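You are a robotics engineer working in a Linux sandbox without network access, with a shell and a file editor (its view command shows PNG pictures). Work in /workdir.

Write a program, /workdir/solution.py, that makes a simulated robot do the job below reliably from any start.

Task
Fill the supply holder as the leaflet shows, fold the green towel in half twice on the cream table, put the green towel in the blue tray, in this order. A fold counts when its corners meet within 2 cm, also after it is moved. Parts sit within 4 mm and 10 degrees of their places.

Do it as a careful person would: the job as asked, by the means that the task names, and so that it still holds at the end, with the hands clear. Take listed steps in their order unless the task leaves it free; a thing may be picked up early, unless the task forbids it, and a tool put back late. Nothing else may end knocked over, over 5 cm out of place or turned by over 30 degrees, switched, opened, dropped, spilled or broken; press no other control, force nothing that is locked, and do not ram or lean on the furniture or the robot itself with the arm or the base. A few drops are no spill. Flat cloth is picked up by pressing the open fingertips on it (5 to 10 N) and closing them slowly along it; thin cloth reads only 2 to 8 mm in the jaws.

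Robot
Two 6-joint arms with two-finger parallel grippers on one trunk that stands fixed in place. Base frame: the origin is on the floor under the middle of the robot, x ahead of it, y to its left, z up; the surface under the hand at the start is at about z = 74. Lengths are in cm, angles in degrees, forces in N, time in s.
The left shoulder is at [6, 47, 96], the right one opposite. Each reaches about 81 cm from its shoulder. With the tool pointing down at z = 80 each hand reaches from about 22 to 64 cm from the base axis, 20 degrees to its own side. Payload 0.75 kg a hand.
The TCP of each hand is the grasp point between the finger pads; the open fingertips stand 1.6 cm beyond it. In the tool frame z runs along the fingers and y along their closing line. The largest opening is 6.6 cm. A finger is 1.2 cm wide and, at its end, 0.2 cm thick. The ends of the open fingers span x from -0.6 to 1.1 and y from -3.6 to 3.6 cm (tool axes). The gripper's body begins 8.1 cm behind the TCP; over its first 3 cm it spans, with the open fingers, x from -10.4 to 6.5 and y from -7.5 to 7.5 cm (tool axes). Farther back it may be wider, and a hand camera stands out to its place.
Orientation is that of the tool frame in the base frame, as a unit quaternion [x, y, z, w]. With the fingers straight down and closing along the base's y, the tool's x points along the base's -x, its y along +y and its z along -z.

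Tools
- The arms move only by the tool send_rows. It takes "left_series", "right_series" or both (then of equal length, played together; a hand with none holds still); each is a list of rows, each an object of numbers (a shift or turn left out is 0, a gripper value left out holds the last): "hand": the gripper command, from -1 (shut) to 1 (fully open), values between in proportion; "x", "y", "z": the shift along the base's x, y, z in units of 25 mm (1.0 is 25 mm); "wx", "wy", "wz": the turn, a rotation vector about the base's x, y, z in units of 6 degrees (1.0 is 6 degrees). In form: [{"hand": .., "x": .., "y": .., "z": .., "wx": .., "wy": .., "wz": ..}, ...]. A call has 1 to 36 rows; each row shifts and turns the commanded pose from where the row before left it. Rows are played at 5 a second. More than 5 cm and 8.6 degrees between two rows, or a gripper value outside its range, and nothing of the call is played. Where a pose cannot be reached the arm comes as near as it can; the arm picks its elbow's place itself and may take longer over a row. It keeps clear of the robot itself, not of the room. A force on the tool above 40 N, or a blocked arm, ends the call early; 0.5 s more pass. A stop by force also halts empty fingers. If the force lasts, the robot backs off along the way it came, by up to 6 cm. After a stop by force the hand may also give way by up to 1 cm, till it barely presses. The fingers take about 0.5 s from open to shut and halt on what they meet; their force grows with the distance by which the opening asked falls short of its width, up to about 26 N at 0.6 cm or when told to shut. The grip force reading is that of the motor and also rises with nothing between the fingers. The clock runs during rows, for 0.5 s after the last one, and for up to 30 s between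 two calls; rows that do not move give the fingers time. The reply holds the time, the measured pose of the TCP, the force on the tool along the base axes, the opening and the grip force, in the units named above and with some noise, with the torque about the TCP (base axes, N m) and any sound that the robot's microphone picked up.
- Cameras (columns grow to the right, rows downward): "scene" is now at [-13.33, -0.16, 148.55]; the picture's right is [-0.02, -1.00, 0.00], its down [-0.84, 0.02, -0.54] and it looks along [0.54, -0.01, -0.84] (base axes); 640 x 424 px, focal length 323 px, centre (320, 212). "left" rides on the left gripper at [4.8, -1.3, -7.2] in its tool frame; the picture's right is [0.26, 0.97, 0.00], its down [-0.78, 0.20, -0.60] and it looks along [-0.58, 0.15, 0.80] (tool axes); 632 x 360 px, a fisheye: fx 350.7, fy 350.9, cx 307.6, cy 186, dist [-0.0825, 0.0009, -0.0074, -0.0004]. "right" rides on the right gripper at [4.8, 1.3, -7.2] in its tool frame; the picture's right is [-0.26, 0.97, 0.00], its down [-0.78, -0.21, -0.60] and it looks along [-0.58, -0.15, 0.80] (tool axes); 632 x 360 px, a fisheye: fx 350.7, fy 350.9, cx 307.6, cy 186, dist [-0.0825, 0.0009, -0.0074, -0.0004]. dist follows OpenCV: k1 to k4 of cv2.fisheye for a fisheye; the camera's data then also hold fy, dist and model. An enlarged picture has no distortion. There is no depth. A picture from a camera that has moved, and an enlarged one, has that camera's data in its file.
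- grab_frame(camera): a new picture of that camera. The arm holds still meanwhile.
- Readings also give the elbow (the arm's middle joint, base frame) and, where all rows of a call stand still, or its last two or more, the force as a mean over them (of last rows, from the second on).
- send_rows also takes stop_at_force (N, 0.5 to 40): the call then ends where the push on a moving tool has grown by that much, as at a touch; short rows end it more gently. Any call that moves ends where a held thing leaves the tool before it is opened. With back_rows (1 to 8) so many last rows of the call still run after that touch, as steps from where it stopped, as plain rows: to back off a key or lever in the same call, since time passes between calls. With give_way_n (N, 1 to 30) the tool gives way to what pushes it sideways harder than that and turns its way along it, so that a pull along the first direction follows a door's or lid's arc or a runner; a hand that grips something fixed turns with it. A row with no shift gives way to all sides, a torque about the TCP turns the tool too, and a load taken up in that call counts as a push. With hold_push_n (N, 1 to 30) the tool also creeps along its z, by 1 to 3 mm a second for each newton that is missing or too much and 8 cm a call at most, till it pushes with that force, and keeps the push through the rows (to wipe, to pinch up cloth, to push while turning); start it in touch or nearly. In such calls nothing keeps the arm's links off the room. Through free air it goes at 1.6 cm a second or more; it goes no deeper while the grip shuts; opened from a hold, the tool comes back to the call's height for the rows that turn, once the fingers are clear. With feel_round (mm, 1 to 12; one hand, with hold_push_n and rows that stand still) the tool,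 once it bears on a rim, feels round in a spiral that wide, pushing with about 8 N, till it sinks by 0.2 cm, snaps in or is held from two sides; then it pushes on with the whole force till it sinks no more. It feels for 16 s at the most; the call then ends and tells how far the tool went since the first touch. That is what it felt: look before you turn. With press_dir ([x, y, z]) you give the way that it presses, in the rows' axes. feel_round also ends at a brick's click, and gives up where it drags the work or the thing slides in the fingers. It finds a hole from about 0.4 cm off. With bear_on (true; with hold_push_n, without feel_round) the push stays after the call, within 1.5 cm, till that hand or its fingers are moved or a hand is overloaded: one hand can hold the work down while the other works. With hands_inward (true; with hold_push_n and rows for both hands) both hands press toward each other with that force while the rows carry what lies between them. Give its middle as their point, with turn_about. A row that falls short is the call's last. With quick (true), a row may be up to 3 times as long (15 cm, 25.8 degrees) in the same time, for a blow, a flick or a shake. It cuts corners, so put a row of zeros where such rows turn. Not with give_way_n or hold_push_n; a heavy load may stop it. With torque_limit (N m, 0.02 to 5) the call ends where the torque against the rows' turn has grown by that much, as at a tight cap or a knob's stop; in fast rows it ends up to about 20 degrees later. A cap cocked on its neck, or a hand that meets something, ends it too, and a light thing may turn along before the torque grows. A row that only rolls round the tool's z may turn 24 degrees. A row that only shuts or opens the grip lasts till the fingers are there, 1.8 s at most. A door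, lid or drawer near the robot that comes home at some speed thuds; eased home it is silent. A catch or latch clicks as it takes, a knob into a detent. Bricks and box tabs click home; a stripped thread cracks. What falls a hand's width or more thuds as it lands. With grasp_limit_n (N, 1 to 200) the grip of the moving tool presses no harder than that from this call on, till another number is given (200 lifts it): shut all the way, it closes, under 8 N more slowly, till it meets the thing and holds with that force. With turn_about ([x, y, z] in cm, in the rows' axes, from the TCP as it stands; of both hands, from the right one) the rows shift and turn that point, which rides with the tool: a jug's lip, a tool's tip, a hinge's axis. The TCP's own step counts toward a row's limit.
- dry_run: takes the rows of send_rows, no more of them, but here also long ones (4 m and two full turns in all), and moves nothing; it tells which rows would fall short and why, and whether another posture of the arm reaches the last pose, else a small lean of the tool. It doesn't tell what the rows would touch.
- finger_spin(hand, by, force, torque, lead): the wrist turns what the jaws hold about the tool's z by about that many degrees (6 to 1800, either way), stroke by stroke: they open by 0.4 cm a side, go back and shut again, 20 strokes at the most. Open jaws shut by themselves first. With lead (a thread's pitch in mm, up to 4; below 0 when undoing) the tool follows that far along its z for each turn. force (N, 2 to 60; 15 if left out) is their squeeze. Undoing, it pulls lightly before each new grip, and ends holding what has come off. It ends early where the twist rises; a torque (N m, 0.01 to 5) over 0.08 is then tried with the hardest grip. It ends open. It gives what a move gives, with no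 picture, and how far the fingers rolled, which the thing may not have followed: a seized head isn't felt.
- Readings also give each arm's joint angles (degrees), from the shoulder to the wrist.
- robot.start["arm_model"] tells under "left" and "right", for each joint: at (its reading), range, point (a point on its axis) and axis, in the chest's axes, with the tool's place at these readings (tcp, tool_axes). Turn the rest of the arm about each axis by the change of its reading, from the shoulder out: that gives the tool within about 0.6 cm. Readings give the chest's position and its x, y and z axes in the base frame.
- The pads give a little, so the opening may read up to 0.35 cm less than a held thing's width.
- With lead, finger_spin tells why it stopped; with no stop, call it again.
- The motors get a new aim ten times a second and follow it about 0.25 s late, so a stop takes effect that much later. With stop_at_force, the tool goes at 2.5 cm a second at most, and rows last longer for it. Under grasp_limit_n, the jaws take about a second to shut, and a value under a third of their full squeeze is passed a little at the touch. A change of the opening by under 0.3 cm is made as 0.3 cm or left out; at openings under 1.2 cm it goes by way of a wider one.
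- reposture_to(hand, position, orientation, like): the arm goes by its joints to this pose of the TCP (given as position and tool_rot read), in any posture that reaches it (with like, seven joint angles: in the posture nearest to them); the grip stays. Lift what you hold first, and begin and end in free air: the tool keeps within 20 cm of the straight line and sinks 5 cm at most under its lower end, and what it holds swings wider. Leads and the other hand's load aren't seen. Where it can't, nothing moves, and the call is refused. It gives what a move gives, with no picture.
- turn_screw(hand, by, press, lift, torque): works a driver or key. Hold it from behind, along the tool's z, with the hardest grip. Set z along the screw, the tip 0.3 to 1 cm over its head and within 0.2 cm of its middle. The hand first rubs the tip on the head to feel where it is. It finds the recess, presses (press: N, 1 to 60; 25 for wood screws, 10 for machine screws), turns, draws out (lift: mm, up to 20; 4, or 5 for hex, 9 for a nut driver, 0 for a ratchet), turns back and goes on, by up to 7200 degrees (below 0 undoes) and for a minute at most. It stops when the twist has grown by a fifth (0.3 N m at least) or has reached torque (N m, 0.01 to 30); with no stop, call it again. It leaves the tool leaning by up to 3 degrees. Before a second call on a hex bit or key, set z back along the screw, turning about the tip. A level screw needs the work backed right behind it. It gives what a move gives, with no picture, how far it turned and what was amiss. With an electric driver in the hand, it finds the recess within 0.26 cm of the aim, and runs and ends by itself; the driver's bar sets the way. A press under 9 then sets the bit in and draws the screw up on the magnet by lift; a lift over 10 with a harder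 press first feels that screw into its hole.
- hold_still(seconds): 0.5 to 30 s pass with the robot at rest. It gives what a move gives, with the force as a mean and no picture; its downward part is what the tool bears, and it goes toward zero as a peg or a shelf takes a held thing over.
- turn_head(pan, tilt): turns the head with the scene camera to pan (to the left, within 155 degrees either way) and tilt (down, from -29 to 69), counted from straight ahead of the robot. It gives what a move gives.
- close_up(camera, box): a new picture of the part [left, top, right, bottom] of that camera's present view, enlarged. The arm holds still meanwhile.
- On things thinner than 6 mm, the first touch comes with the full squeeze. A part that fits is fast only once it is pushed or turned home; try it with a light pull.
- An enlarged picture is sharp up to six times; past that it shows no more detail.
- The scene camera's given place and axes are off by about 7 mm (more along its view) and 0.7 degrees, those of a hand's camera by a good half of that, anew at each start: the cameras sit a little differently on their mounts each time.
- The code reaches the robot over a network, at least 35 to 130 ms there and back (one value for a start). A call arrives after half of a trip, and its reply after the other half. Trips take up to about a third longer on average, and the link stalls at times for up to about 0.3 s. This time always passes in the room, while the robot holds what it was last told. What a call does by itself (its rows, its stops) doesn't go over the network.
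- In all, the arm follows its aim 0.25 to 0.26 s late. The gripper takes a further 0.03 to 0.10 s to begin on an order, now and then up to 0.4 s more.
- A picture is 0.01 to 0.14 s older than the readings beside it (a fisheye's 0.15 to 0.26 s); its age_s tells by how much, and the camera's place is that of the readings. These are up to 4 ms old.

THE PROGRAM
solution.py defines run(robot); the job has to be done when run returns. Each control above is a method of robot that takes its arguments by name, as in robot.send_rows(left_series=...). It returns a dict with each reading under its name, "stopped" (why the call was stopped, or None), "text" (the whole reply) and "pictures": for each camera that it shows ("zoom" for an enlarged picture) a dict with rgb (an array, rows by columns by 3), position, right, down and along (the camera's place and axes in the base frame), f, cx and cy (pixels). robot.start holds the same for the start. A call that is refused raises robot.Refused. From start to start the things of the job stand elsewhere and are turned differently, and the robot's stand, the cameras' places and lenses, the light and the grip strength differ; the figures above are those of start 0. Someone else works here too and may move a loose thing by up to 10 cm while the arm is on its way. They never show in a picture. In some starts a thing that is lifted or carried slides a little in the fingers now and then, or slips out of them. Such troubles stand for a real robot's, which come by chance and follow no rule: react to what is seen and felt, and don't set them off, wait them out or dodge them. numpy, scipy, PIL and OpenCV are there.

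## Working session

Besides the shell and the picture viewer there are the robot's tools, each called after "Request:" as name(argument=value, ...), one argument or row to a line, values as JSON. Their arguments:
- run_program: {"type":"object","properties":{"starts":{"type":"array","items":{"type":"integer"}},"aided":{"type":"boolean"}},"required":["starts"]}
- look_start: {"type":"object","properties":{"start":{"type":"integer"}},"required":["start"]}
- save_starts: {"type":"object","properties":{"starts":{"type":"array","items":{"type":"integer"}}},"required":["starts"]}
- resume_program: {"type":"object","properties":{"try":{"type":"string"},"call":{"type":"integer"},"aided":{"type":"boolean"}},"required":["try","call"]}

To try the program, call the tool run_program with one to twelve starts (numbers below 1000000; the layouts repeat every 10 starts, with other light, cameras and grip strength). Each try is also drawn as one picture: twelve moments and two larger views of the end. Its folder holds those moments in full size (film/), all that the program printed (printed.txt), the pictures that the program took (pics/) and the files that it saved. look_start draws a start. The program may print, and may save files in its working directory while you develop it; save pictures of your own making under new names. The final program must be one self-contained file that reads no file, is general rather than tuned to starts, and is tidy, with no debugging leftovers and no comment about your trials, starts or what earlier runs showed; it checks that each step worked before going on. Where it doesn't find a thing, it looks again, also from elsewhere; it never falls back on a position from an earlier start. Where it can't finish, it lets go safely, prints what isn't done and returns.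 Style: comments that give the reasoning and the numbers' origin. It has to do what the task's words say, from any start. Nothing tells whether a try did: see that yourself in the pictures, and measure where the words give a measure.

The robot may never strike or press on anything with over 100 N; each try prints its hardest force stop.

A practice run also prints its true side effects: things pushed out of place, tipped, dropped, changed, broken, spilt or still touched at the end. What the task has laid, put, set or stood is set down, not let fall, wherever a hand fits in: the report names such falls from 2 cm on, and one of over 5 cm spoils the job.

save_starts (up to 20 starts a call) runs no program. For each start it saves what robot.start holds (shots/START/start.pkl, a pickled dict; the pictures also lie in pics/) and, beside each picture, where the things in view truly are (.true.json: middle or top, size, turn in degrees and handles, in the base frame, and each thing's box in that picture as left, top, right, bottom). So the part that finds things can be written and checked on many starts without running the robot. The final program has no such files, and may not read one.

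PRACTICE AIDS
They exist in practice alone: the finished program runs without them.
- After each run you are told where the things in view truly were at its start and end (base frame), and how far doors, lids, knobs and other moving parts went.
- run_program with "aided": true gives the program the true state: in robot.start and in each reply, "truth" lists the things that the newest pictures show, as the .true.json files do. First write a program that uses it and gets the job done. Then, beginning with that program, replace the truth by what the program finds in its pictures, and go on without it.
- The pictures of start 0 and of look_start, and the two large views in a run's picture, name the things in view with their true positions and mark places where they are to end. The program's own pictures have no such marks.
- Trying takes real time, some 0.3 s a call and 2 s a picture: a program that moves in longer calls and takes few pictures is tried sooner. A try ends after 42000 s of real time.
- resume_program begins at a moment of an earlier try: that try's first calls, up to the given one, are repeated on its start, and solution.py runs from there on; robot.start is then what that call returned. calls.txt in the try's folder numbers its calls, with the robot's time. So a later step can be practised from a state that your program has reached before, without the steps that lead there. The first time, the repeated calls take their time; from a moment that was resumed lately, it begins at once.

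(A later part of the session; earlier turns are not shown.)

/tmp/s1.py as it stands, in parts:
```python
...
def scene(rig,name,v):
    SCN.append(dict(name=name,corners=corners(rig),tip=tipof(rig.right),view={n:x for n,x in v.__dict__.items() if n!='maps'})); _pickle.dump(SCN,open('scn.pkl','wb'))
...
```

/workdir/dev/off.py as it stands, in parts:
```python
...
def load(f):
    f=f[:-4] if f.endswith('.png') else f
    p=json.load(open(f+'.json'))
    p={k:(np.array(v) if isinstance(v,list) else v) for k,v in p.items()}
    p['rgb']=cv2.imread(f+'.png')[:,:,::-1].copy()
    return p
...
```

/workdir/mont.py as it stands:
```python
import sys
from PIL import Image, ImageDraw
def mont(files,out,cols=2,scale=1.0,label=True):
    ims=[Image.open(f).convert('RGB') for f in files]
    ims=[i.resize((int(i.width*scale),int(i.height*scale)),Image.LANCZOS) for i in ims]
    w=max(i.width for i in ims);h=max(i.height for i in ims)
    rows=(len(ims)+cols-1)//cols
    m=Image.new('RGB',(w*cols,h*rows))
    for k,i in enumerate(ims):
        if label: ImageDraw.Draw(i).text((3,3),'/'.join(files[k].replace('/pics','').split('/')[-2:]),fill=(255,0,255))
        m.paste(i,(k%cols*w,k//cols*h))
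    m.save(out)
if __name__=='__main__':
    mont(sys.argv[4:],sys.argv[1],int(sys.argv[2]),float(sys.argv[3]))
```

View /tmp/g.jpg

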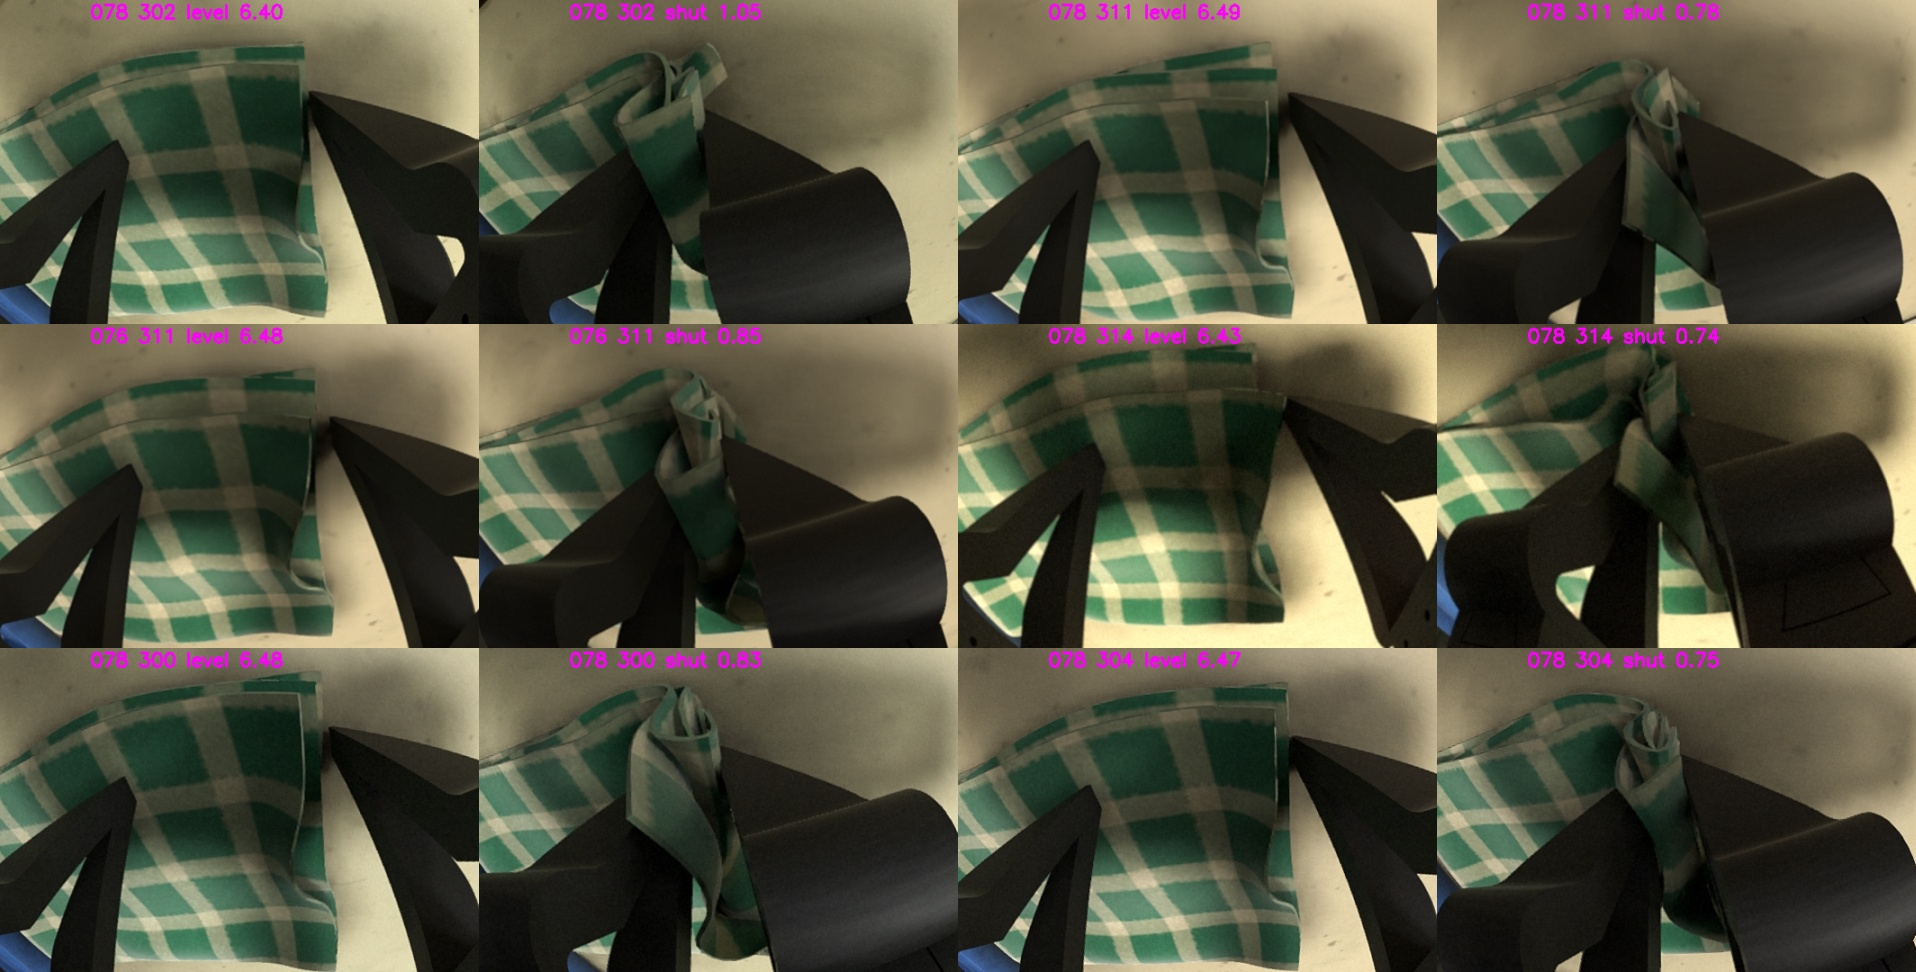

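```bash
cd /workdir; ls runs/078_start307/film | head -20; python3 mont.py /tmp/g.jpg 2 1.0 runs/078_start307/film/$(ls runs/078_start307/film | head -1) runs/078_start306/film/$(ls runs/078_start306/film | head -1) runs/078_start307/pics/$(ls runs/078_start307/pics | grep -m1 'scene.png') runs/078_start306/pics/$(ls runs/078_start306/pics | grep -m1 'scene.png'); python3 -c "
import json;print(open('shots/1/pics/000_scene.true.json').read()[:100]) if 0 else None
import glob
for f in sorted(glob.glob('shots/*/pics/*scene.true.json'))[:1]:
    for t in json.load(open(f)) if isinstance(json.load(open(f)),list) else json.load(open(f)).values(): print(str(t)[:300])
"
```

```text
00_0s.png
01_12s.png
02_27s.png
03_48s.png
04_81s.png
05_101s.png
06_115s.png
07_137s.png
08_152s.png
09_180s.png
10_202s.png
11_226s.png
0.0
[{'name': 'green wire spool', 'centre': [43.4, 43.2, 75.5], 'size': [4.4, 4.4, 3.0], 'yaw': -92.0, 'tilt': 0, 'foot_top_z': [74.0, 77.0], 'box': [149, 176, 169, 195]}, {'name': 'red wire spool', 'centre': [40.3, 54.5, 75.5], 'size': [4.4, 4.4, 3.0], 'yaw': -176.0, 'tilt': 0, 'foot_top_z': [74.0, 77.
```

View /workdir/runs/078_start306/film.png

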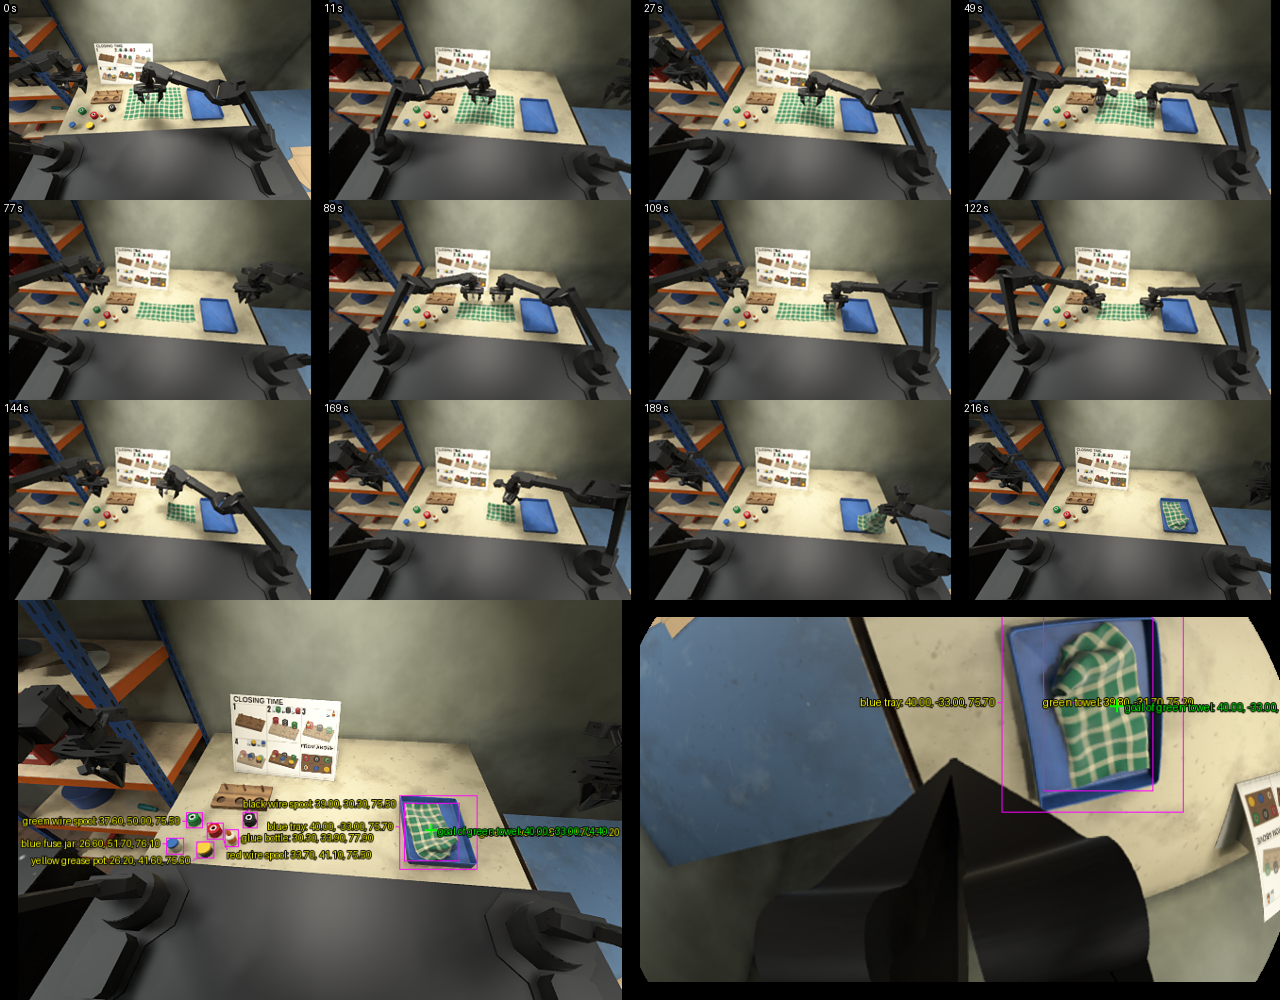

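```bash
cd /workdir && for d in runs/07[4-8]_*; do echo -n "${d:5:3} ${d: -3} "; grep -m1 PINCH $d/log.txt | cut -d' ' -f2- | tr '\n' ' '; grep -m1 "SEEN folded once" $d/log.txt | sed -E 's/.*\+(\[\[.*\]\]).*/\1/' | python3 -c "
import sys
s=sys.stdin.read().strip()
if s: c=eval(s); print(' L',c[2][:2],'R',round(c[1][0]-c[0][0],1),round(c[1][1]-c[0][1],1))
else: print()"; done; for r in 078_start305 078_start314 076_start314 077_start314 078_start304; do echo $r; grep -E "sight|mount|level|shut|closing|PINCH" runs/$r/log.txt | head -14 | cut -c1-330; done
```

```text
074 300 PINCH [ 2.6 -2.2  2.7 -1.9]  L [0.3, -1.3] R 0.5 -1.3
074 301 PINCH [ 3.  -1.9  3.4 -1.6]  L [0.2, -1.5] R 0.5 -1.4
074 302 PINCH [ 3.  -1.9  4.  -0.9]  L [0.1, -1.4] R 0.3 -1.3
074 303 PINCH [ 2.9 -2.1  3.4 -1.3]  L [0.2, -1.6] R 0.7 -1.4
074 304 PINCH [ 2.8 -1.9  3.1 -1.6]  L [0.4, -1.4] R 0.5 -1.4
074 305 PINCH [ 2.8 -1.8  2.9 -1.7]  L [0.1, -1.4] R 0.6 -1.4
074 306 PINCH [ 2.4 -2.1  2.9 -2. ]  L [0.2, -1.3] R 0.6 -1.3
074 307 PINCH [ 2.6 -2.2  3.4 -1.2]  L [-0.1, -1.3] R 0.4 -1.3
075 310 PINCH [ 3.1 -1.7  3.1 -1.8]  L [0.1, -1.4] R 0.6 -1.4
075 311 PINCH [ 3.2 -1.6  2.8 -1.9]  L [0.1, -1.3] R 0.5 -1.3
075 313 PINCH [ 3.3 -1.6  3.2 -1.4]  L [0.8, -1.5] R 0.8 -1.4
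075 314 PINCH [ 3.3 -1.9  3.8 -1.3]  L [0.1, -1.5] R 1.2 -1.5
075 315 PINCH [ 2.6 -2.   3.  -1.7]  L [0.3, -1.4] R 0.7 -1.4
075 317 PINCH [ 4.  -1.   4.9 -0.1]  L [-0.2, -1.2] R 0.3 -1.3
075 318 PINCH [ 2.6 -2.1  3.2 -1.6]  L [0.2, -1.4] R 0.5 -1.3
075 319 PINCH [ 2.7 -2.1  3.8 -0.9]  L [0.4, -1.4] R 0.9 -1.4
076 235 PINCH [ 2.9 -1.8  3.3 -1.5]  L [0.1, -1.5] R 0.5 -1.3
076 303 PINCH [ 2.9 -2.   3.6 -1.3]  L [0.1, -1.6] R 0.5 -1.3
076 307 PINCH [ 3.5 -1.4  4.5 -0.5]  L [0.2, -1.3] R 0.1 -1.3
076 310 PINCH [ 3.1 -1.7  3.  -1.8]  L [0.2, -1.5] R 0.6 -1.4
076 311 PINCH [ 3.3 -1.4  3.1 -1.6]  L [0.2, -1.6] R 0.8 -1.4
076 313 PINCH [ 2.8 -2.1  3.3 -1.3]  L [0.4, -1.4] R 0.2 -1.2
076 314 PINCH [ 3.6 -1.   4.2 -3.1]  L [-0.1, -2.4] R 2.0 -2.0
076 319 PINCH [ 3.2 -1.9  4.2 -0.5]  L [0.4, -1.6] R 0.4 -1.2
077 235 PINCH [ 2.6 -2.2  3.6 -1.3]  L [0.2, -1.5] R 0.3 -1.2
077 302 PINCH [ 2.8 -2.1  3.2 -1.4]  L [-0.7, -1.7] R 0.4 -1.6
077 307 PINCH [ 3.2 -1.9  3.9 -1. ]  L [0.0, -1.6] R 0.4 -1.4
077 310 PINCH [ 2.5 -2.2  3.  -1.5]  L [0.0, -1.7] R 0.7 -1.4
077 311 PINCH [ 2.9 -1.8  3.2 -1.5]  L [0.1, -1.5] R 0.7 -1.3
077 313 PINCH [ 2.7 -2.1  3.1 -1.5]  L [0.3, -1.4] R 0.4 -1.3
077 314 PINCH [ 3.3 -1.8  4.3 -0.7]  L [0.2, -1.6] R 0.4 -1.4
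077 319 PINCH [ 2.8 -2.   3.7 -1.3]  L [0.2, -1.5] R 0.4 -1.3
078 300 PINCH [ 2.7 -2.4  3.6 -1.4]  L [0.6, -1.4] R 0.3 -1.4
078 301 PINCH [ 2.9 -2.   3.8 -0.9]  L [0.4, -1.6] R 0.4 -1.1
078 302 PINCH [ 2.9 -1.9  3.3 -1.4]  L [0.1, -1.3] R 0.4 -1.3
078 303 PINCH [ 3.5 -1.5  4.  -1.1]  L [0.7, -1.7] R 0.5 -1.5
078 304 PINCH [ 2.6 -2.   3.4 -1.5]  L [0.4, -1.4] R 0.4 -1.3
078 305 PINCH [ 3.6 -1.5  3.1 -1.7]  L [-1.2, -2.4] R 1.1 -2.7
078 306 PINCH [ 3.  -1.5  2.8 -2.1]  L [0.5, -1.4] R 0.9 -1.3
078 307 PINCH [ 3.1 -1.7  3.7 -1.1]  L [0.0, -1.3] R 0.1 -1.4
078 308 
078 309 PINCH [ 3.  -1.8  2.9 -1.8]  L [0.7, -1.5] R 1.4 -1.4
078 311 PINCH [ 3.4 -1.4  3.1 -1.7]  L [0.3, -1.3] R 1.0 -1.3
078 314 PINCH [ 2.9 -1.5  3.1 -3.5]  L [0.4, -2.3] R 2.4 -2.1
078_start305
[45] mount left 1 None
[55] mount left 2 [ 0.11  0.08 -0.08]
[64] sight left 0.99 [ 2.98 -2.05 -0.21 -0.31 -0.09 -0.09]
[99] mount right 1 None
[105] mount right 2 [-0.78 -0.01  0.5 ]
[113] sight right 0.99 [-0.01  0.94 -0.28 -0.52 -0.51  0.32]
[126] sight right 0.98 [ 0.04  0.01 -0.01 -0.04 -0.02 -0.05]
[140] sight right 0.99 [-0.07 -0.03 -0.03 -0.04 -0.05 -0.03]
[156] sight left 0.98 [0.23 0.33 0.06 0.51 0.35 0.14]
[163] sight right 0.97 [ 0.07 -0.16  0.01  0.25 -0.47 -0.02]
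[208]   level [(array([49.9 , 16.19, 74.27]), array([ -0.59,  -0.35, -87.86]), [-7.6, 4.8, 15.3], [0.15, -0.02, -0.04]), (array([ 50.69, -17.04,  74.3 ]), array([ 0.09, -0.1 , 91.77]), [-6.6, -5.1, 16.9], [-0.15, 0.12, 0.0])]
[317]   shut [(array([50.29, 15.93, 74.29]), 0.63, array([ -0.47,  -1.11, -87.93])), (array([ 50.9 , -16.77,  74.32]), 0.42, array([ 0.09, -0.99, 91.93]))]
[319] PINCH [ 3.6 -1.5  3.1 -1.7]
[658]   level [(array([ 40.58, -16.21,  74.31]), array([ 1.51, -0.31,  0.85]), [-1.5, -1.0, 16.7], [-0.36, 0.28, -0.13])]
078_start314
[43] mount left 1 None
[51] mount left 2 [ 0.17  0.14 -0.53]
[61] sight left 0.91 [ 1.3  -0.11 -2.95  0.03 -1.08 -0.02]
[101] mount right 1 None
[109] mount right 2 [-0.52 -0.05 -0.48]
[116] sight right 0.99 [-1.6  -1.74 -5.18 -0.14 -1.54  0.08]
[130] sight right 0.98 [ 0.02  0.09 -0.11  0.07 -0.09 -0.03]
[142] sight right 0.99 [-0.14  0.03 -0.25  0.03 -0.08  0.1 ]
[160] sight left 0.98 [-0.05 -0.11  0.35  0.58 -0.03  0.22]
[170] sight right 0.97 [-0.36  0.52 -0.02  0.55 -0.35  0.14]
[222]   level [(array([46.66, 14.04, 74.36]), array([  0.14,  -0.66, -86.11]), [-1.6, 2.0, 16.4], [0.21, 0.08, -0.04]), (array([ 49.  , -19.27,  74.44]), array([ 0.19, -0.3 , 93.51]), [-4.5, -3.7, 14.5], [-0.18, 0.19, 0.02])]
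[296]   shut [(array([46.91, 13.75, 74.35]), 0.23, array([  0.26,  -1.42, -86.19])), (array([ 49.16, -18.85,  74.46]), 0.23, array([ 0.31, -0.43, 93.91]))]
[299] PINCH [ 2.9 -1.5  3.1 -3.5]
[662]   level [(array([ 39.24, -18.35,  74.36]), array([ 1.6 , -0.49,  0.28]), [-1.7, -1.4, 17.7], [-0.2, 0.27, -0.05])]
076_start314
[44] mount left 1 None
[51] mount left 2 [ 0.15  0.15 -0.51]
[58] sight left 0.91 [ 1.35 -0.11 -2.94 -0.02 -1.11  0.  ]
[94] mount right 1 None
[102] mount right 2 [-0.45 -0.05 -0.47]
[111] sight right 0.99 [-1.62 -1.72 -5.14 -0.11 -1.55  0.08]
[125] sight right 0.98 [ 0.01  0.06 -0.12  0.09 -0.07 -0.02]
[138] sight right 0.99 [-0.08  0.01 -0.25  0.09 -0.09  0.12]
[157] sight left 0.98 [-0.03 -0.13  0.35  0.61 -0.    0.24]
[165] sight right 0.97 [-0.37  0.61 -0.05  0.49 -0.26  0.15]
[225]   level [(array([46.76, 14.06, 74.37]), array([  0.18,  -0.88, -86.27]), [-2.7, 3.1, 16.1], [0.12, 0.15, -0.02]), (array([ 49.21, -19.21,  74.47]), array([ 0.62, -0.77, 93.78]), [-5.2, -4.3, 16.0], [-0.2, 0.25, 0.09])]
[283]   closing stopped in row 10 (left hand): the held thing left the tool; [0.56, 0.27]
[323]   shut [(array([47.58, 13.27, 74.4 ]), 0.23, array([  0.32,  -3.15, -86.18])), (array([ 50.12, -18.35,  74.49]), 0.23, array([-0.06, -3.12, 94.02]))]
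[325] PINCH [ 3.6 -1.   4.2 -3.1]
077_start314
[47] mount left 1 None
[53] mount left 2 [ 0.16  0.13 -0.52]
[61] sight left 0.91 [ 1.31 -0.11 -2.96 -0.01 -1.07 -0.  ]
[102] mount right 1 None
[108] mount right 2 [-0.46 -0.06 -0.44]
[116] sight right 0.99 [-1.61 -1.75 -5.16 -0.12 -1.55  0.11]
[130] sight right 0.99 [-0.    0.11 -0.13  0.1  -0.07 -0.04]
[141] sight right 0.99 [-0.13  0.06 -0.26  0.05 -0.08  0.12]
[157] sight left 0.98 [-0.02 -0.13  0.37  0.61 -0.05  0.23]
[166] sight right 0.97 [-0.34  0.55 -0.01  0.49 -0.3   0.15]
[218]   level [(array([46.73, 14.04, 74.38]), array([ -0.22,  -0.78, -86.51]), [-3.7, 3.0, 15.3], [0.25, -0.18, 0.05]), (array([ 49.22, -19.23,  74.46]), array([ 0.06, -0.01, 93.59]), [-5.7, -4.3, 16.0], [-0.15, -0.09, -0.01])]
[256]   closing stopped in row 10 (right hand): the held thing left the tool [0.29, 0.58]
[293]   shut [(array([47.36, 13.43, 74.4 ]), 0.23, array([  0.31,  -2.79, -86.27])), (array([ 50.18, -18.37,  74.51]), 0.23, array([-0.33, -2.85, 93.77]))]
[296] PINCH [ 3.3 -1.8  4.3 -0.7]
078_start304
[44] mount left 1 None
[51] mount left 2 [-0.08 -0.08 -0.09]
[59] sight left 0.9 [ 0.97  0.31 -2.26  1.22 -1.27  0.02]
[96] mount right 1 None
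[107] mount right 2 [-0.25 -0.09  0.36]
[116] sight right 0.99 [-1.61 -1.18 -4.21  1.21 -1.76  0.01]
[130] sight right 0.98 [ 0.01  0.06 -0.09 -0.03 -0.03 -0.04]
[143] sight right 0.99 [ 0.08  0.02 -0.07  0.19 -0.13  0.05]
[164] sight left 0.98 [-0.79  0.07  0.15  0.22  0.1   0.01]
[171] sight right 0.98 [ 0.16  0.33 -0.01  0.38 -0.19 -0.05]
[217]   level [(array([47.26, 14.04, 74.2 ]), array([ -0.52,  -0.92, -85.69]), [-3.9, 2.9, 14.7], [0.13, 0.13, 0.01]), (array([ 50.2 , -19.07,  74.15]), array([ 0.19, -0.07, 93.99]), [-5.8, -4.9, 16.2], [-0.14, -0.04, 0.02])]
[336]   shut [(array([47.47, 13.83, 74.2 ]), 0.42, array([ -0.39,  -1.55, -85.76])), (array([ 50.5 , -18.75,  74.18]), 0.33, array([ 0.22, -0.84, 94.4 ]))]
[338] PINCH [ 2.6 -2.   3.4 -1.5]
[702]   level [(array([ 39.94, -17.71,  74.19]), array([ 1.8 , -0.43, -0.19]), [-3.9, -5.0, 17.1], [0.19, 0.07, 0.02])]
```

```bash
cd /workdir && ls && wc -l src/*.py && cat src/60_cloth.py
```

```text
build.sh
dev
mont.py
pics
runs
shots
solution.py
src
src_v1
start0
  136 src/10_geometry.py
  301 src/15_things.py
  287 src/20_robot.py
  131 src/30_calib.py
  215 src/40_survey.py
  227 src/50_fill.py
  272 src/60_cloth.py
   37 src/90_main.py
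 1606 total

# ---------------------------------------------------------------- folding the towel

LAYER = 0.1   # thickness of the pressed cloth, and what each layer adds twice to the reading of the shut jaws
# Above the usual 5 to 10 N: some of the push is lost to the joints' friction, and both fingers have to bear.
PRESS = 16
PINCH = 5.2   # opening for the first crease: wider, the fingers gather a lopsided double pleat; narrower, they slip


class Folder:
    """Folds the towel and takes it to the tray.

    The cloth is stiff and slippery: held by its corners it curls. So the first fold is made by lifting the
    towel along the crease, and the second by carrying one end of the taut strip over to the other.
    """

    def __init__(self, rig, table_edge, tray):
        self.rig, self.arms = rig, (rig.left, rig.right)
        self.near = max(table_edge + 2.0, 32.0)   # the folded towel's near side: close to the robot, for its reach
        # Its middle after the first fold, so that a finger fits between its right end and the tray.
        self.middle = np.clip(tray.pos[1] + Tray.HALF[1] + 5 + TOWEL_SIZE[1] / 2, 0, 4)

    def carry(self, paths, speed=12):
        """Move with cloth in the fingers. A move stops when the cloth settles flatter in them, so go on from there."""
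        for _ in range(4):
            arm, poses = next(iter(paths.items()))
            points = [arm.pose()[0]] + [pos for pos, _ in poses]
            stopped = self.rig.move(paths, speed)
            here = arm.pose()[0]
            log('  carried',[(a.pose()[0]-p[-1][0],a.width) for a,p in paths.items()],stopped and stopped[:50]) #DEV
            if not stopped and norm(here - points[-1]) < 2.5:
                return
            leg = np.argmin([norm(here - a) + norm(b - here) - norm(b - a) for a, b in zip(points, points[1:])])
            leg = min(leg + (not stopped), len(poses) - 1)   # no stop: that pose was out of reach
            paths = {arm: poses[leg:] for arm, poses in paths.items()}

    def press(self, arms, rows=({},) * 6, **options):
        """Play rows for one or both hands while their fingertips bear on what is under them."""
        series = {f"{arm.side}_series": list(rows) for arm in arms}
        return self.rig.call("send_rows", **series, press_dir=[0, 0, -1], **{"hold_push_n": PRESS, **options})["stopped"]

    def touch_down(self, goals, opening, **options):
        """Set the fingertips of one or both hands down at these (point, tool axes) and keep them pressed."""
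        for height, speed in ((2.2, 8), (1.1, 5)):
            self.rig.move({arm: [tips(point, height, axes)] for arm, (point, axes) in goals.items()}, speed, opening)
            opening = None
        self.press(goals, bear_on=True, **options)

    def level(self, arms):
        """Half a degree of tilt leaves one finger in the air; giving way to the torque brings both to bear."""
        self.press(arms, bear_on=True, give_way_n=3)
        log('  level',[(tipof(a),rotvec(a.pose()[1]@DOWN.T),a.reading('force'),a.reading('ft_torque')) for a in arms]) #DEV

    def close(self, arms, opening, steps=np.zeros((11, 6)), **options):
        """Shut the pressed fingers slowly, while the hand makes these steps (turn, shift)."""
        rest = list(zip(np.linspace(opening, 0, 12)[1:], steps))
        # The call ends early whenever the pleat gives, as if something had left the fingers: go on from there.
        while rest and self.press(arms, [{"hand": hand_value(w), **row(step)} for w, step in rest] + [{}],
                                  grasp_limit_n=200, **options):
            log('  closing',self.rig.state['stopped'][:60],[a.width for a in arms]) #DEV
            rest = [(w, step) for w, step in rest[1:] if w < max(arm.width for arm in arms) - 0.1]
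        self.rig.call("send_rows", **{f"{arm.side}_series": [{"hand": -1}] for arm in arms})
        log('  shut',[(tipof(a),a.width,rotvec(a.pose()[1]@DOWN.T)) for a in arms]) #DEV
        if min(arm.width for arm in arms) < 0.15:
            raise Setback("the fingers have not caught the cloth")

    def sweep(self, seen, edge, inward, axes, pin, thickness, wind):
        """Gather all layers at an edge: the outer finger slides on the bare table and pushes them against the
        inner one, which stands still on them, pin cm from the edge. Pinched from above, only the top layer would come."""
        arm, across, opening = self.rig.right, np.cross(inward, UP), min(pin + 0.7, FULL)
        tilts = np.minimum(np.degrees(np.arctan2(thickness, np.linspace(opening, 0, 12))), 8)
        def rep(name): #DEV
            t,R,w=tipof(arm),arm.pose()[1],arm.width; e=[t+sg*w/2*R[:,1]*np.sign(R[:,1]@inward) for sg in (1,-1)] #DEV
            log('  SW',name,'w',w,'tilt',round(float(rotvec(R@axes.T)@across),1),'in',round(float((e[0]-edge)@inward),2),'out',round(float((e[1]-edge)@inward),2),'F',round(-(inward@arm.reading('force')),1),arm.reading('force')[2],'T',round(-(across@arm.reading('ft_torque')),2)) #DEV
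        point, tilted = edge + inward * (pin - opening / 2), rot(across * tilts[0]) @ axes
        arm.go(tips(point, 5.5, tilted), speed=17, opening=opening)
        check_unmoved(self.rig, seen.view, seen.outline, "green", "towel")
        self.touch_down({arm: (point, tilted)}, opening)
        self.level([arm])
        rep('level'); record(arm,'level',edge=edge,inward=inward) #DEV
        # The soft arm has to be wound up against the outer finger's friction, and tilted to keep that finger down.
        early = wind * (np.arange(11) < 3) / 3
        self.close([arm], opening, [np.r_[across * tilt, inward * (shift - TIP * np.radians(tilt))]
                                    for tilt, shift in zip(np.diff(tilts) + 2 * early, opening / 22 + early)])
        rep('end'); record(arm,'shut') #DEV

    def let_out(self, way, step, rows, rise=14):
        """Undo a sweep: the inner finger pins the layers, so that none slips back while the hem unrolls."""
        arm = self.rig.right
        self.press([arm], [{}] * 6, hold_push_n=6, bear_on=True)
        record(arm,'pinned'); log('   tip',tipof(arm),arm.reading('force')) #DEV
        self.press([arm], [{"hand": hand_value(w), **row(np.r_[0, 0, 0, step * way])} for w in np.linspace(1.2, 6.4, rows)] + [{}] * 2,
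                   hold_push_n=6, bear_on=True)
        record(arm,'opened'); log('   tip',tipof(arm),arm.reading('force'),self.rig.state['stopped']) #DEV
        tcp, axes = arm.pose()
        arm.go((tcp + 7 * UP, axes), (tcp + rise * UP, axes), speed=15)
        return tcp + TIP * axes[:, 2] + arm.width / 2 * way

    def look(self, low, high):
        """What shows of the towel between these two corners on the table."""
        box = block(at(low, TABLE), at(high, TABLE + 3))
        return Towel(self.rig.zoom(box), box)

    def find(self, size, what):
        """The towel, which should now be about this long along x and y."""
        towel = look_for(self.rig, find_towel, "the towel")
        log('SEEN',what,towel.size,towel.corners[:,:2].ravel(),cs(self.rig)); keept(towel); scene(self.rig,what,towel.view) #DEV
        if np.abs(towel.size - size).max() > 3.5:
            raise Trouble(f"the towel does not lie {what}: it measures {towel.size[0]:.0f} by {towel.size[1]:.0f} cm")
        return towel

    def pinch(self):
        """Pinch the flat towel on its long middle line, 3 cm from each end. Returns both (point, tool axes)."""
        right, towel = self.rig.right, self.find(TOWEL_SIZE, "flat")
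        first_sighting(right, towel)
        for y in (-3, -15):   # the right arm's postures in the two later grasps
            xy = (max(self.near + 6, towel.middle[0] - 8), towel.middle[1] + y)
            right.go(right.reachable(xy, 14, DOWN), right.reachable(xy, 9, DOWN), speed=17)
            sight_towel(right, towel)
        ends = (towel.corners[0] + towel.corners[3]) / 2, (towel.corners[1] + towel.corners[2]) / 2
        along, goals = unit(ends[0] - ends[1]), {}
        for arm, end in zip(self.arms, ends):   # the half degree takes the excess load off the nearer finger
            goals[arm] = end - arm.sign * 3 * along, rot(0.5 * along) @ tool(heading(along) - 90 - arm.sign * 90)
        self.rig.move({arm: [tips(point, 14, axes), tips(point, 7, axes)] for arm, (point, axes) in goals.items()}, 17, PINCH)
        for arm in self.arms:
            sight_towel(arm, towel)
        c0=corners(self.rig) #DEV
        self.rig.move({arm: [tips(point, 5, axes)] for arm, (point, axes) in goals.items()}, 17)
        self.touch_down(goals, PINCH)
        self.level(self.arms)
        self.close(self.arms, PINCH)
        cs(self.rig,towel.middle); log('PINCH',(corners(self.rig)-c0)[[0,3,1,2],0]) #DEV
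        return goals

    def first_fold(self):
        """Lift the towel by its middle line till the halves hang together, and lay them down away from the robot."""
        goals = self.pinch()
        half = norm(self.arms[0].pose()[0] - self.arms[1].pose()[0]) / 2 + 0.1

        def over(arm, x, z, lean):   # x from the crease's place
            return arm.reachable((self.near + 14 + x, self.middle + arm.sign * half), z, rot([0, lean, 0]) @ tool(-arm.sign * 90))

        lay = [(-21, 17, 0), (-21, 14.5, 0), (-12.3, 10.3, 6), (-7.3, 5, 12)]
        self.carry({arm: [tips(point, 6, axes), tips(point, 17, axes)] + [over(arm, *p) for p in lay]
                    for arm, (point, axes) in goals.items()})
        self.carry({arm: [over(arm, -3.3, 2.5, 14), over(arm, -1.3, 1.8, 14)] for arm in self.arms})
        self.rig.call("send_rows", **{f"{arm.side}_series": [{"hand": hand_value(2.5)}, {}] for arm in self.arms})
        self.rig.move({arm: [over(arm, 2.7, 2.5, 10), over(arm, 2.7, 10, 0)] for arm in self.arms}, 14)
        self.retire()

    def retire(self):
        """Park both hands by way of the table's near side, well clear of the holder."""
        self.rig.move({arm: [([32, arm.sign * 38, 98], DOWN)] for arm in self.arms}, 17)
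        self.rig.park()

    def smooth_crease(self):
        """The first crease stands as a stiff tube, which would buckle aside in the second fold: press it flatter."""
        strip = self.find(TOWEL_SIZE / [2, 1], "folded once")
        ahead, left = strip.axes.T[:2]
        self.rig.move({arm: [([32, arm.sign * 38, 98], DOWN)] for arm in self.arms}, 17, FULL)
        for offsets in ((14, -5), (9.5, -9.5), (5, -14)):
            spots = [strip.edge(strip.middle + y * left, -ahead, 3) + 13.2 * ahead for y in offsets]
            goals = {arm: (spot, arm.reachable(spot, 2, tool(heading(ahead)))[1]) for arm, spot in zip(self.arms, spots)}
            above = {arm: [tips(spot, 5, axes)] for arm, (spot, axes) in goals.items()}
            self.rig.move(above, 17)
            self.touch_down(goals, None, hold_push_n=12)
            self.rig.move(above, 12)
        self.retire()

    def second_fold(self):
        """Take the strip's right end, draw it up till the left end lies in the middle, and carry it over to that."""
        arm, strip = self.rig.right, self.find(TOWEL_SIZE / [2, 1], "folded once")
        ahead, left = strip.axes.T[:2]
        # Held in its middle, the end stays flat; held off it, the longer side droops.
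        end = strip.edge(strip.edge(strip.corners[1] + 5 * ahead + 4 * left, -ahead) + 6.9 * ahead, -left)
        x = end[0]
        guide, leaning = self.rig.left, rot([-20, 0, 0]) @ DOWN
        spot = strip.edge(strip.edge(strip.corners[0] + 5 * ahead - 4 * left, -ahead) + P['gx'] * ahead, left) - 4 * left
        self.rig.move({arm: [([32, -38, 98], DOWN)], guide: [([32, 38, 98], DOWN)]}, 17)
        self.sweep(strip, end, left, tool(heading(ahead)), P['pin2'], P['thick2'], P['wind2'])

        def over(xy, z, lean, turn=0):   # the hand leans to the left
            return arm.reachable(xy, z, rot([0, 0, turn]) @ rot([-lean, 0, 0]) @ DOWN)

        guide.go(tips(spot, 12, leaning), tips(spot, 5, leaning), speed=17, opening=0)
        self.touch_down({guide: (spot, leaning)}, None, hold_push_n=6)
        height, x = (guide.pose()[0] + TIP * leaning[:, 2])[2] - TABLE, (spot[0] - P['gx'] + 6.9 + x) / 2 + P['xs']
        log('  guide',tipof(guide)-spot,guide.reading('force')) #DEV
        length = spot[1] - end[1] - P['pin2']
        path = ((12.5, 7, 1.5 + P['slack'], -10), (3.5, 13, 3.8 + P['slack'], -20), (-4, 17, 5.6 + P['slack'], -15))
        self.carry({arm: [over((x, y - length + less), z, lean) for y, z, less, lean in path],
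                    guide: [tips((x - 6.9 + P['gx'], y), height, leaning) for y, *_ in path]}, speed=9)
        log('  guided',tipof(guide),guide.reading('force')) #DEV
        snap(self.rig,'GUIDED',np.array([x,-15,TABLE+4]),17) #DEV
        guide.go(tips((x, -4), 5, leaning), tips((x - 3, 10), 14, leaning), ([32, 38, 98], DOWN), speed=17)
        snap(self.rig,'HUNG',np.array([x,-15,TABLE+4]),17) #DEV
        tail = self.look((x - 13, -8), (x + 12, 8))
        log('dragged',0,cs(self.rig)); log('  seen',tail.corners[:,:2].ravel()); keept(tail) #DEV
        side = [tail.edge(tail.corners[0] + 5 * AHEAD - back * LEFT, -AHEAD, 0.5) for back in (1.5, 7)]
        turn = np.clip(heading(side[0] - side[1]) - 91, -12, 12)   # the towel's own edge runs a degree askew
        ahead, left = rot([0, 0, turn]).T[:2]
        # The held end lands a little beyond the hand's line, and the more so the more the drag has turned the tail.
        end = tail.edge(side[0] + (6.2 - 0.03 * turn) * ahead, left)
        log('  turn',round(turn,1),'end',end) #DEV
        self.carry({arm: [over(end - back * left, z, lean, turn) for back, z, lean in ((19.3, 17, 0), (12.3, 11, 10), (6.9, 5.5, 10))]})
        self.carry({arm: [over(end - P['short'] * left, 1.5, -2, turn)]}, speed=8)
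        log('  down',tipof(arm)-end); scene(self.rig,'down',self.rig.zoom(end+block([-9,-14,0],[10,4,3]))) #DEV
        self.let_out(left, 0.5, 6)
        arm.go(over(end - 22 * LEFT, 14, 0), speed=17, opening=0)
        corner = self.look((x - 13, -8), (x + 12, 8)).corners[0]
        self.pat(at(corner + 1.3 * ahead - P['pat'] * left, TABLE), left, DOWN)
        self.rig.park()

    def pat(self, point, outward, axes):
        """The grip leaves the layers' ends bent up: come at them from behind and press them flat at this point."""
        arm, floor = self.rig.right, point[2] - TABLE
        log('  before pat',point,cs(self.rig)) #DEV
        arm.go(*(tips(point - 2 * outward, floor + z, axes) for z in (7, 4)), speed=17, opening=0)
        arm.go(tips(point - 2 * outward, floor + 2.2, axes), tips(point, floor + 1.4, axes), speed=5)
        self.press([arm], hold_push_n=6, bear_on=True)
        log('   pat',tipof(arm)-point,arm.reading('force')); record(arm,'pat') #DEV
        arm.go(tips(point, floor + 7, axes), speed=12)
        record(arm,'patted') #DEV

    def transfer(self):
        """Lift the folded towel by its open end and lay it into the tray, drawing it towards the robot."""
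        arm = self.rig.right
        self.find(TOWEL_SIZE / 2, "folded twice")
        savecal(self.rig,edge=self.near-2); before(self) #DEV
        overview = self.rig.zoom(OVERVIEW)
        tray = look_for(self.rig, find_tray, "the tray", overview).levelled()
        way, side = tray.axes.T[:2]
        rim = tray.world(block(at(-Tray.HALF, 0), at(Tray.HALF + [3, 0], 0)))   # its far wall hides 3 cm of table

        def pose(xy, z, yaw, lean=0):
            return arm.reachable(xy, z, rot([0, 0, heading(way)]) @ rot([0, -lean, 0]) @ tool(yaw))

        for z in (14, 7):
            arm.go(pose(tray.world([-5, -5, 0]), z, 90), speed=17)
            view = arm.look()
            check_unmoved(self.rig, overview, rim, "blue", "tray")
            sight_thing(arm, view, tray, 1.2)
        arm.go(pose(tray.world([-5, -5, 0]), 16, 90), ([32, -38, 98], DOWN), speed=17)
        pack = self.find(TOWEL_SIZE / 2, "folded twice")
        ahead, left = pack.axes.T[:2]
        end = pack.edge(pack.corners[0] + P['d'] * ahead, left)
        self.sweep(pack, end, -left, arm.reachable(end, 0, tool(heading(ahead)))[1], P['pin'], 0.5, P['wind'])
        start = arm.pose()[0]

        lay = [(9.5, 22, 15), (9, 17, 20), (4.5, 11.5, 25), (-1, 7, 25), (-7.5, 3.8, 10), (-9.2, 2, 0)]   # along the tray, height, lean
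        lay = [pose(tray.pos + x * way + (P['d'] - 6.8) * side, z, 90, lean) for x, z, lean in lay]
        self.carry({arm: [pose(start, 7, 0), pose(start - 5 * LEFT, 22, 0)]})
        record(arm,'hung') #DEV
        self.carry({arm: [pose((start + lay[0][0]) / 2, 24, 45, 10)] + lay[:2]})
        self.carry({arm: lay[2:5]})
        self.carry({arm: lay[5:]}, speed=8)
        self.let_out(way, 0.37, 8)
        record(arm,'lifted') #DEV
        for x in P['pats']:
            self.pat(tray.world([x, -5.3, 0.4]), -way, lay[-1][1])
        arm.go(pose(tray.pos, 16, 90), speed=17)
        self.rig.park()
        snap(self.rig,'END',tray.pos) #DEV
        after(self,tray,pose) #DEV

    def check_stowed(self):
        tray = look_for(self.rig, find_tray, "the tray").levelled()
        towel = look_for(self.rig, find_towel, "the towel")
        inside = np.all(np.abs(tray.local(towel.outline)[:, :2]) < Tray.HALF + [2, 1], axis=1)
        log('STOWED',inside.mean(),towel.size) #DEV
        if inside.mean() < 0.95:
            raise Trouble("the towel does not lie within the tray")
```

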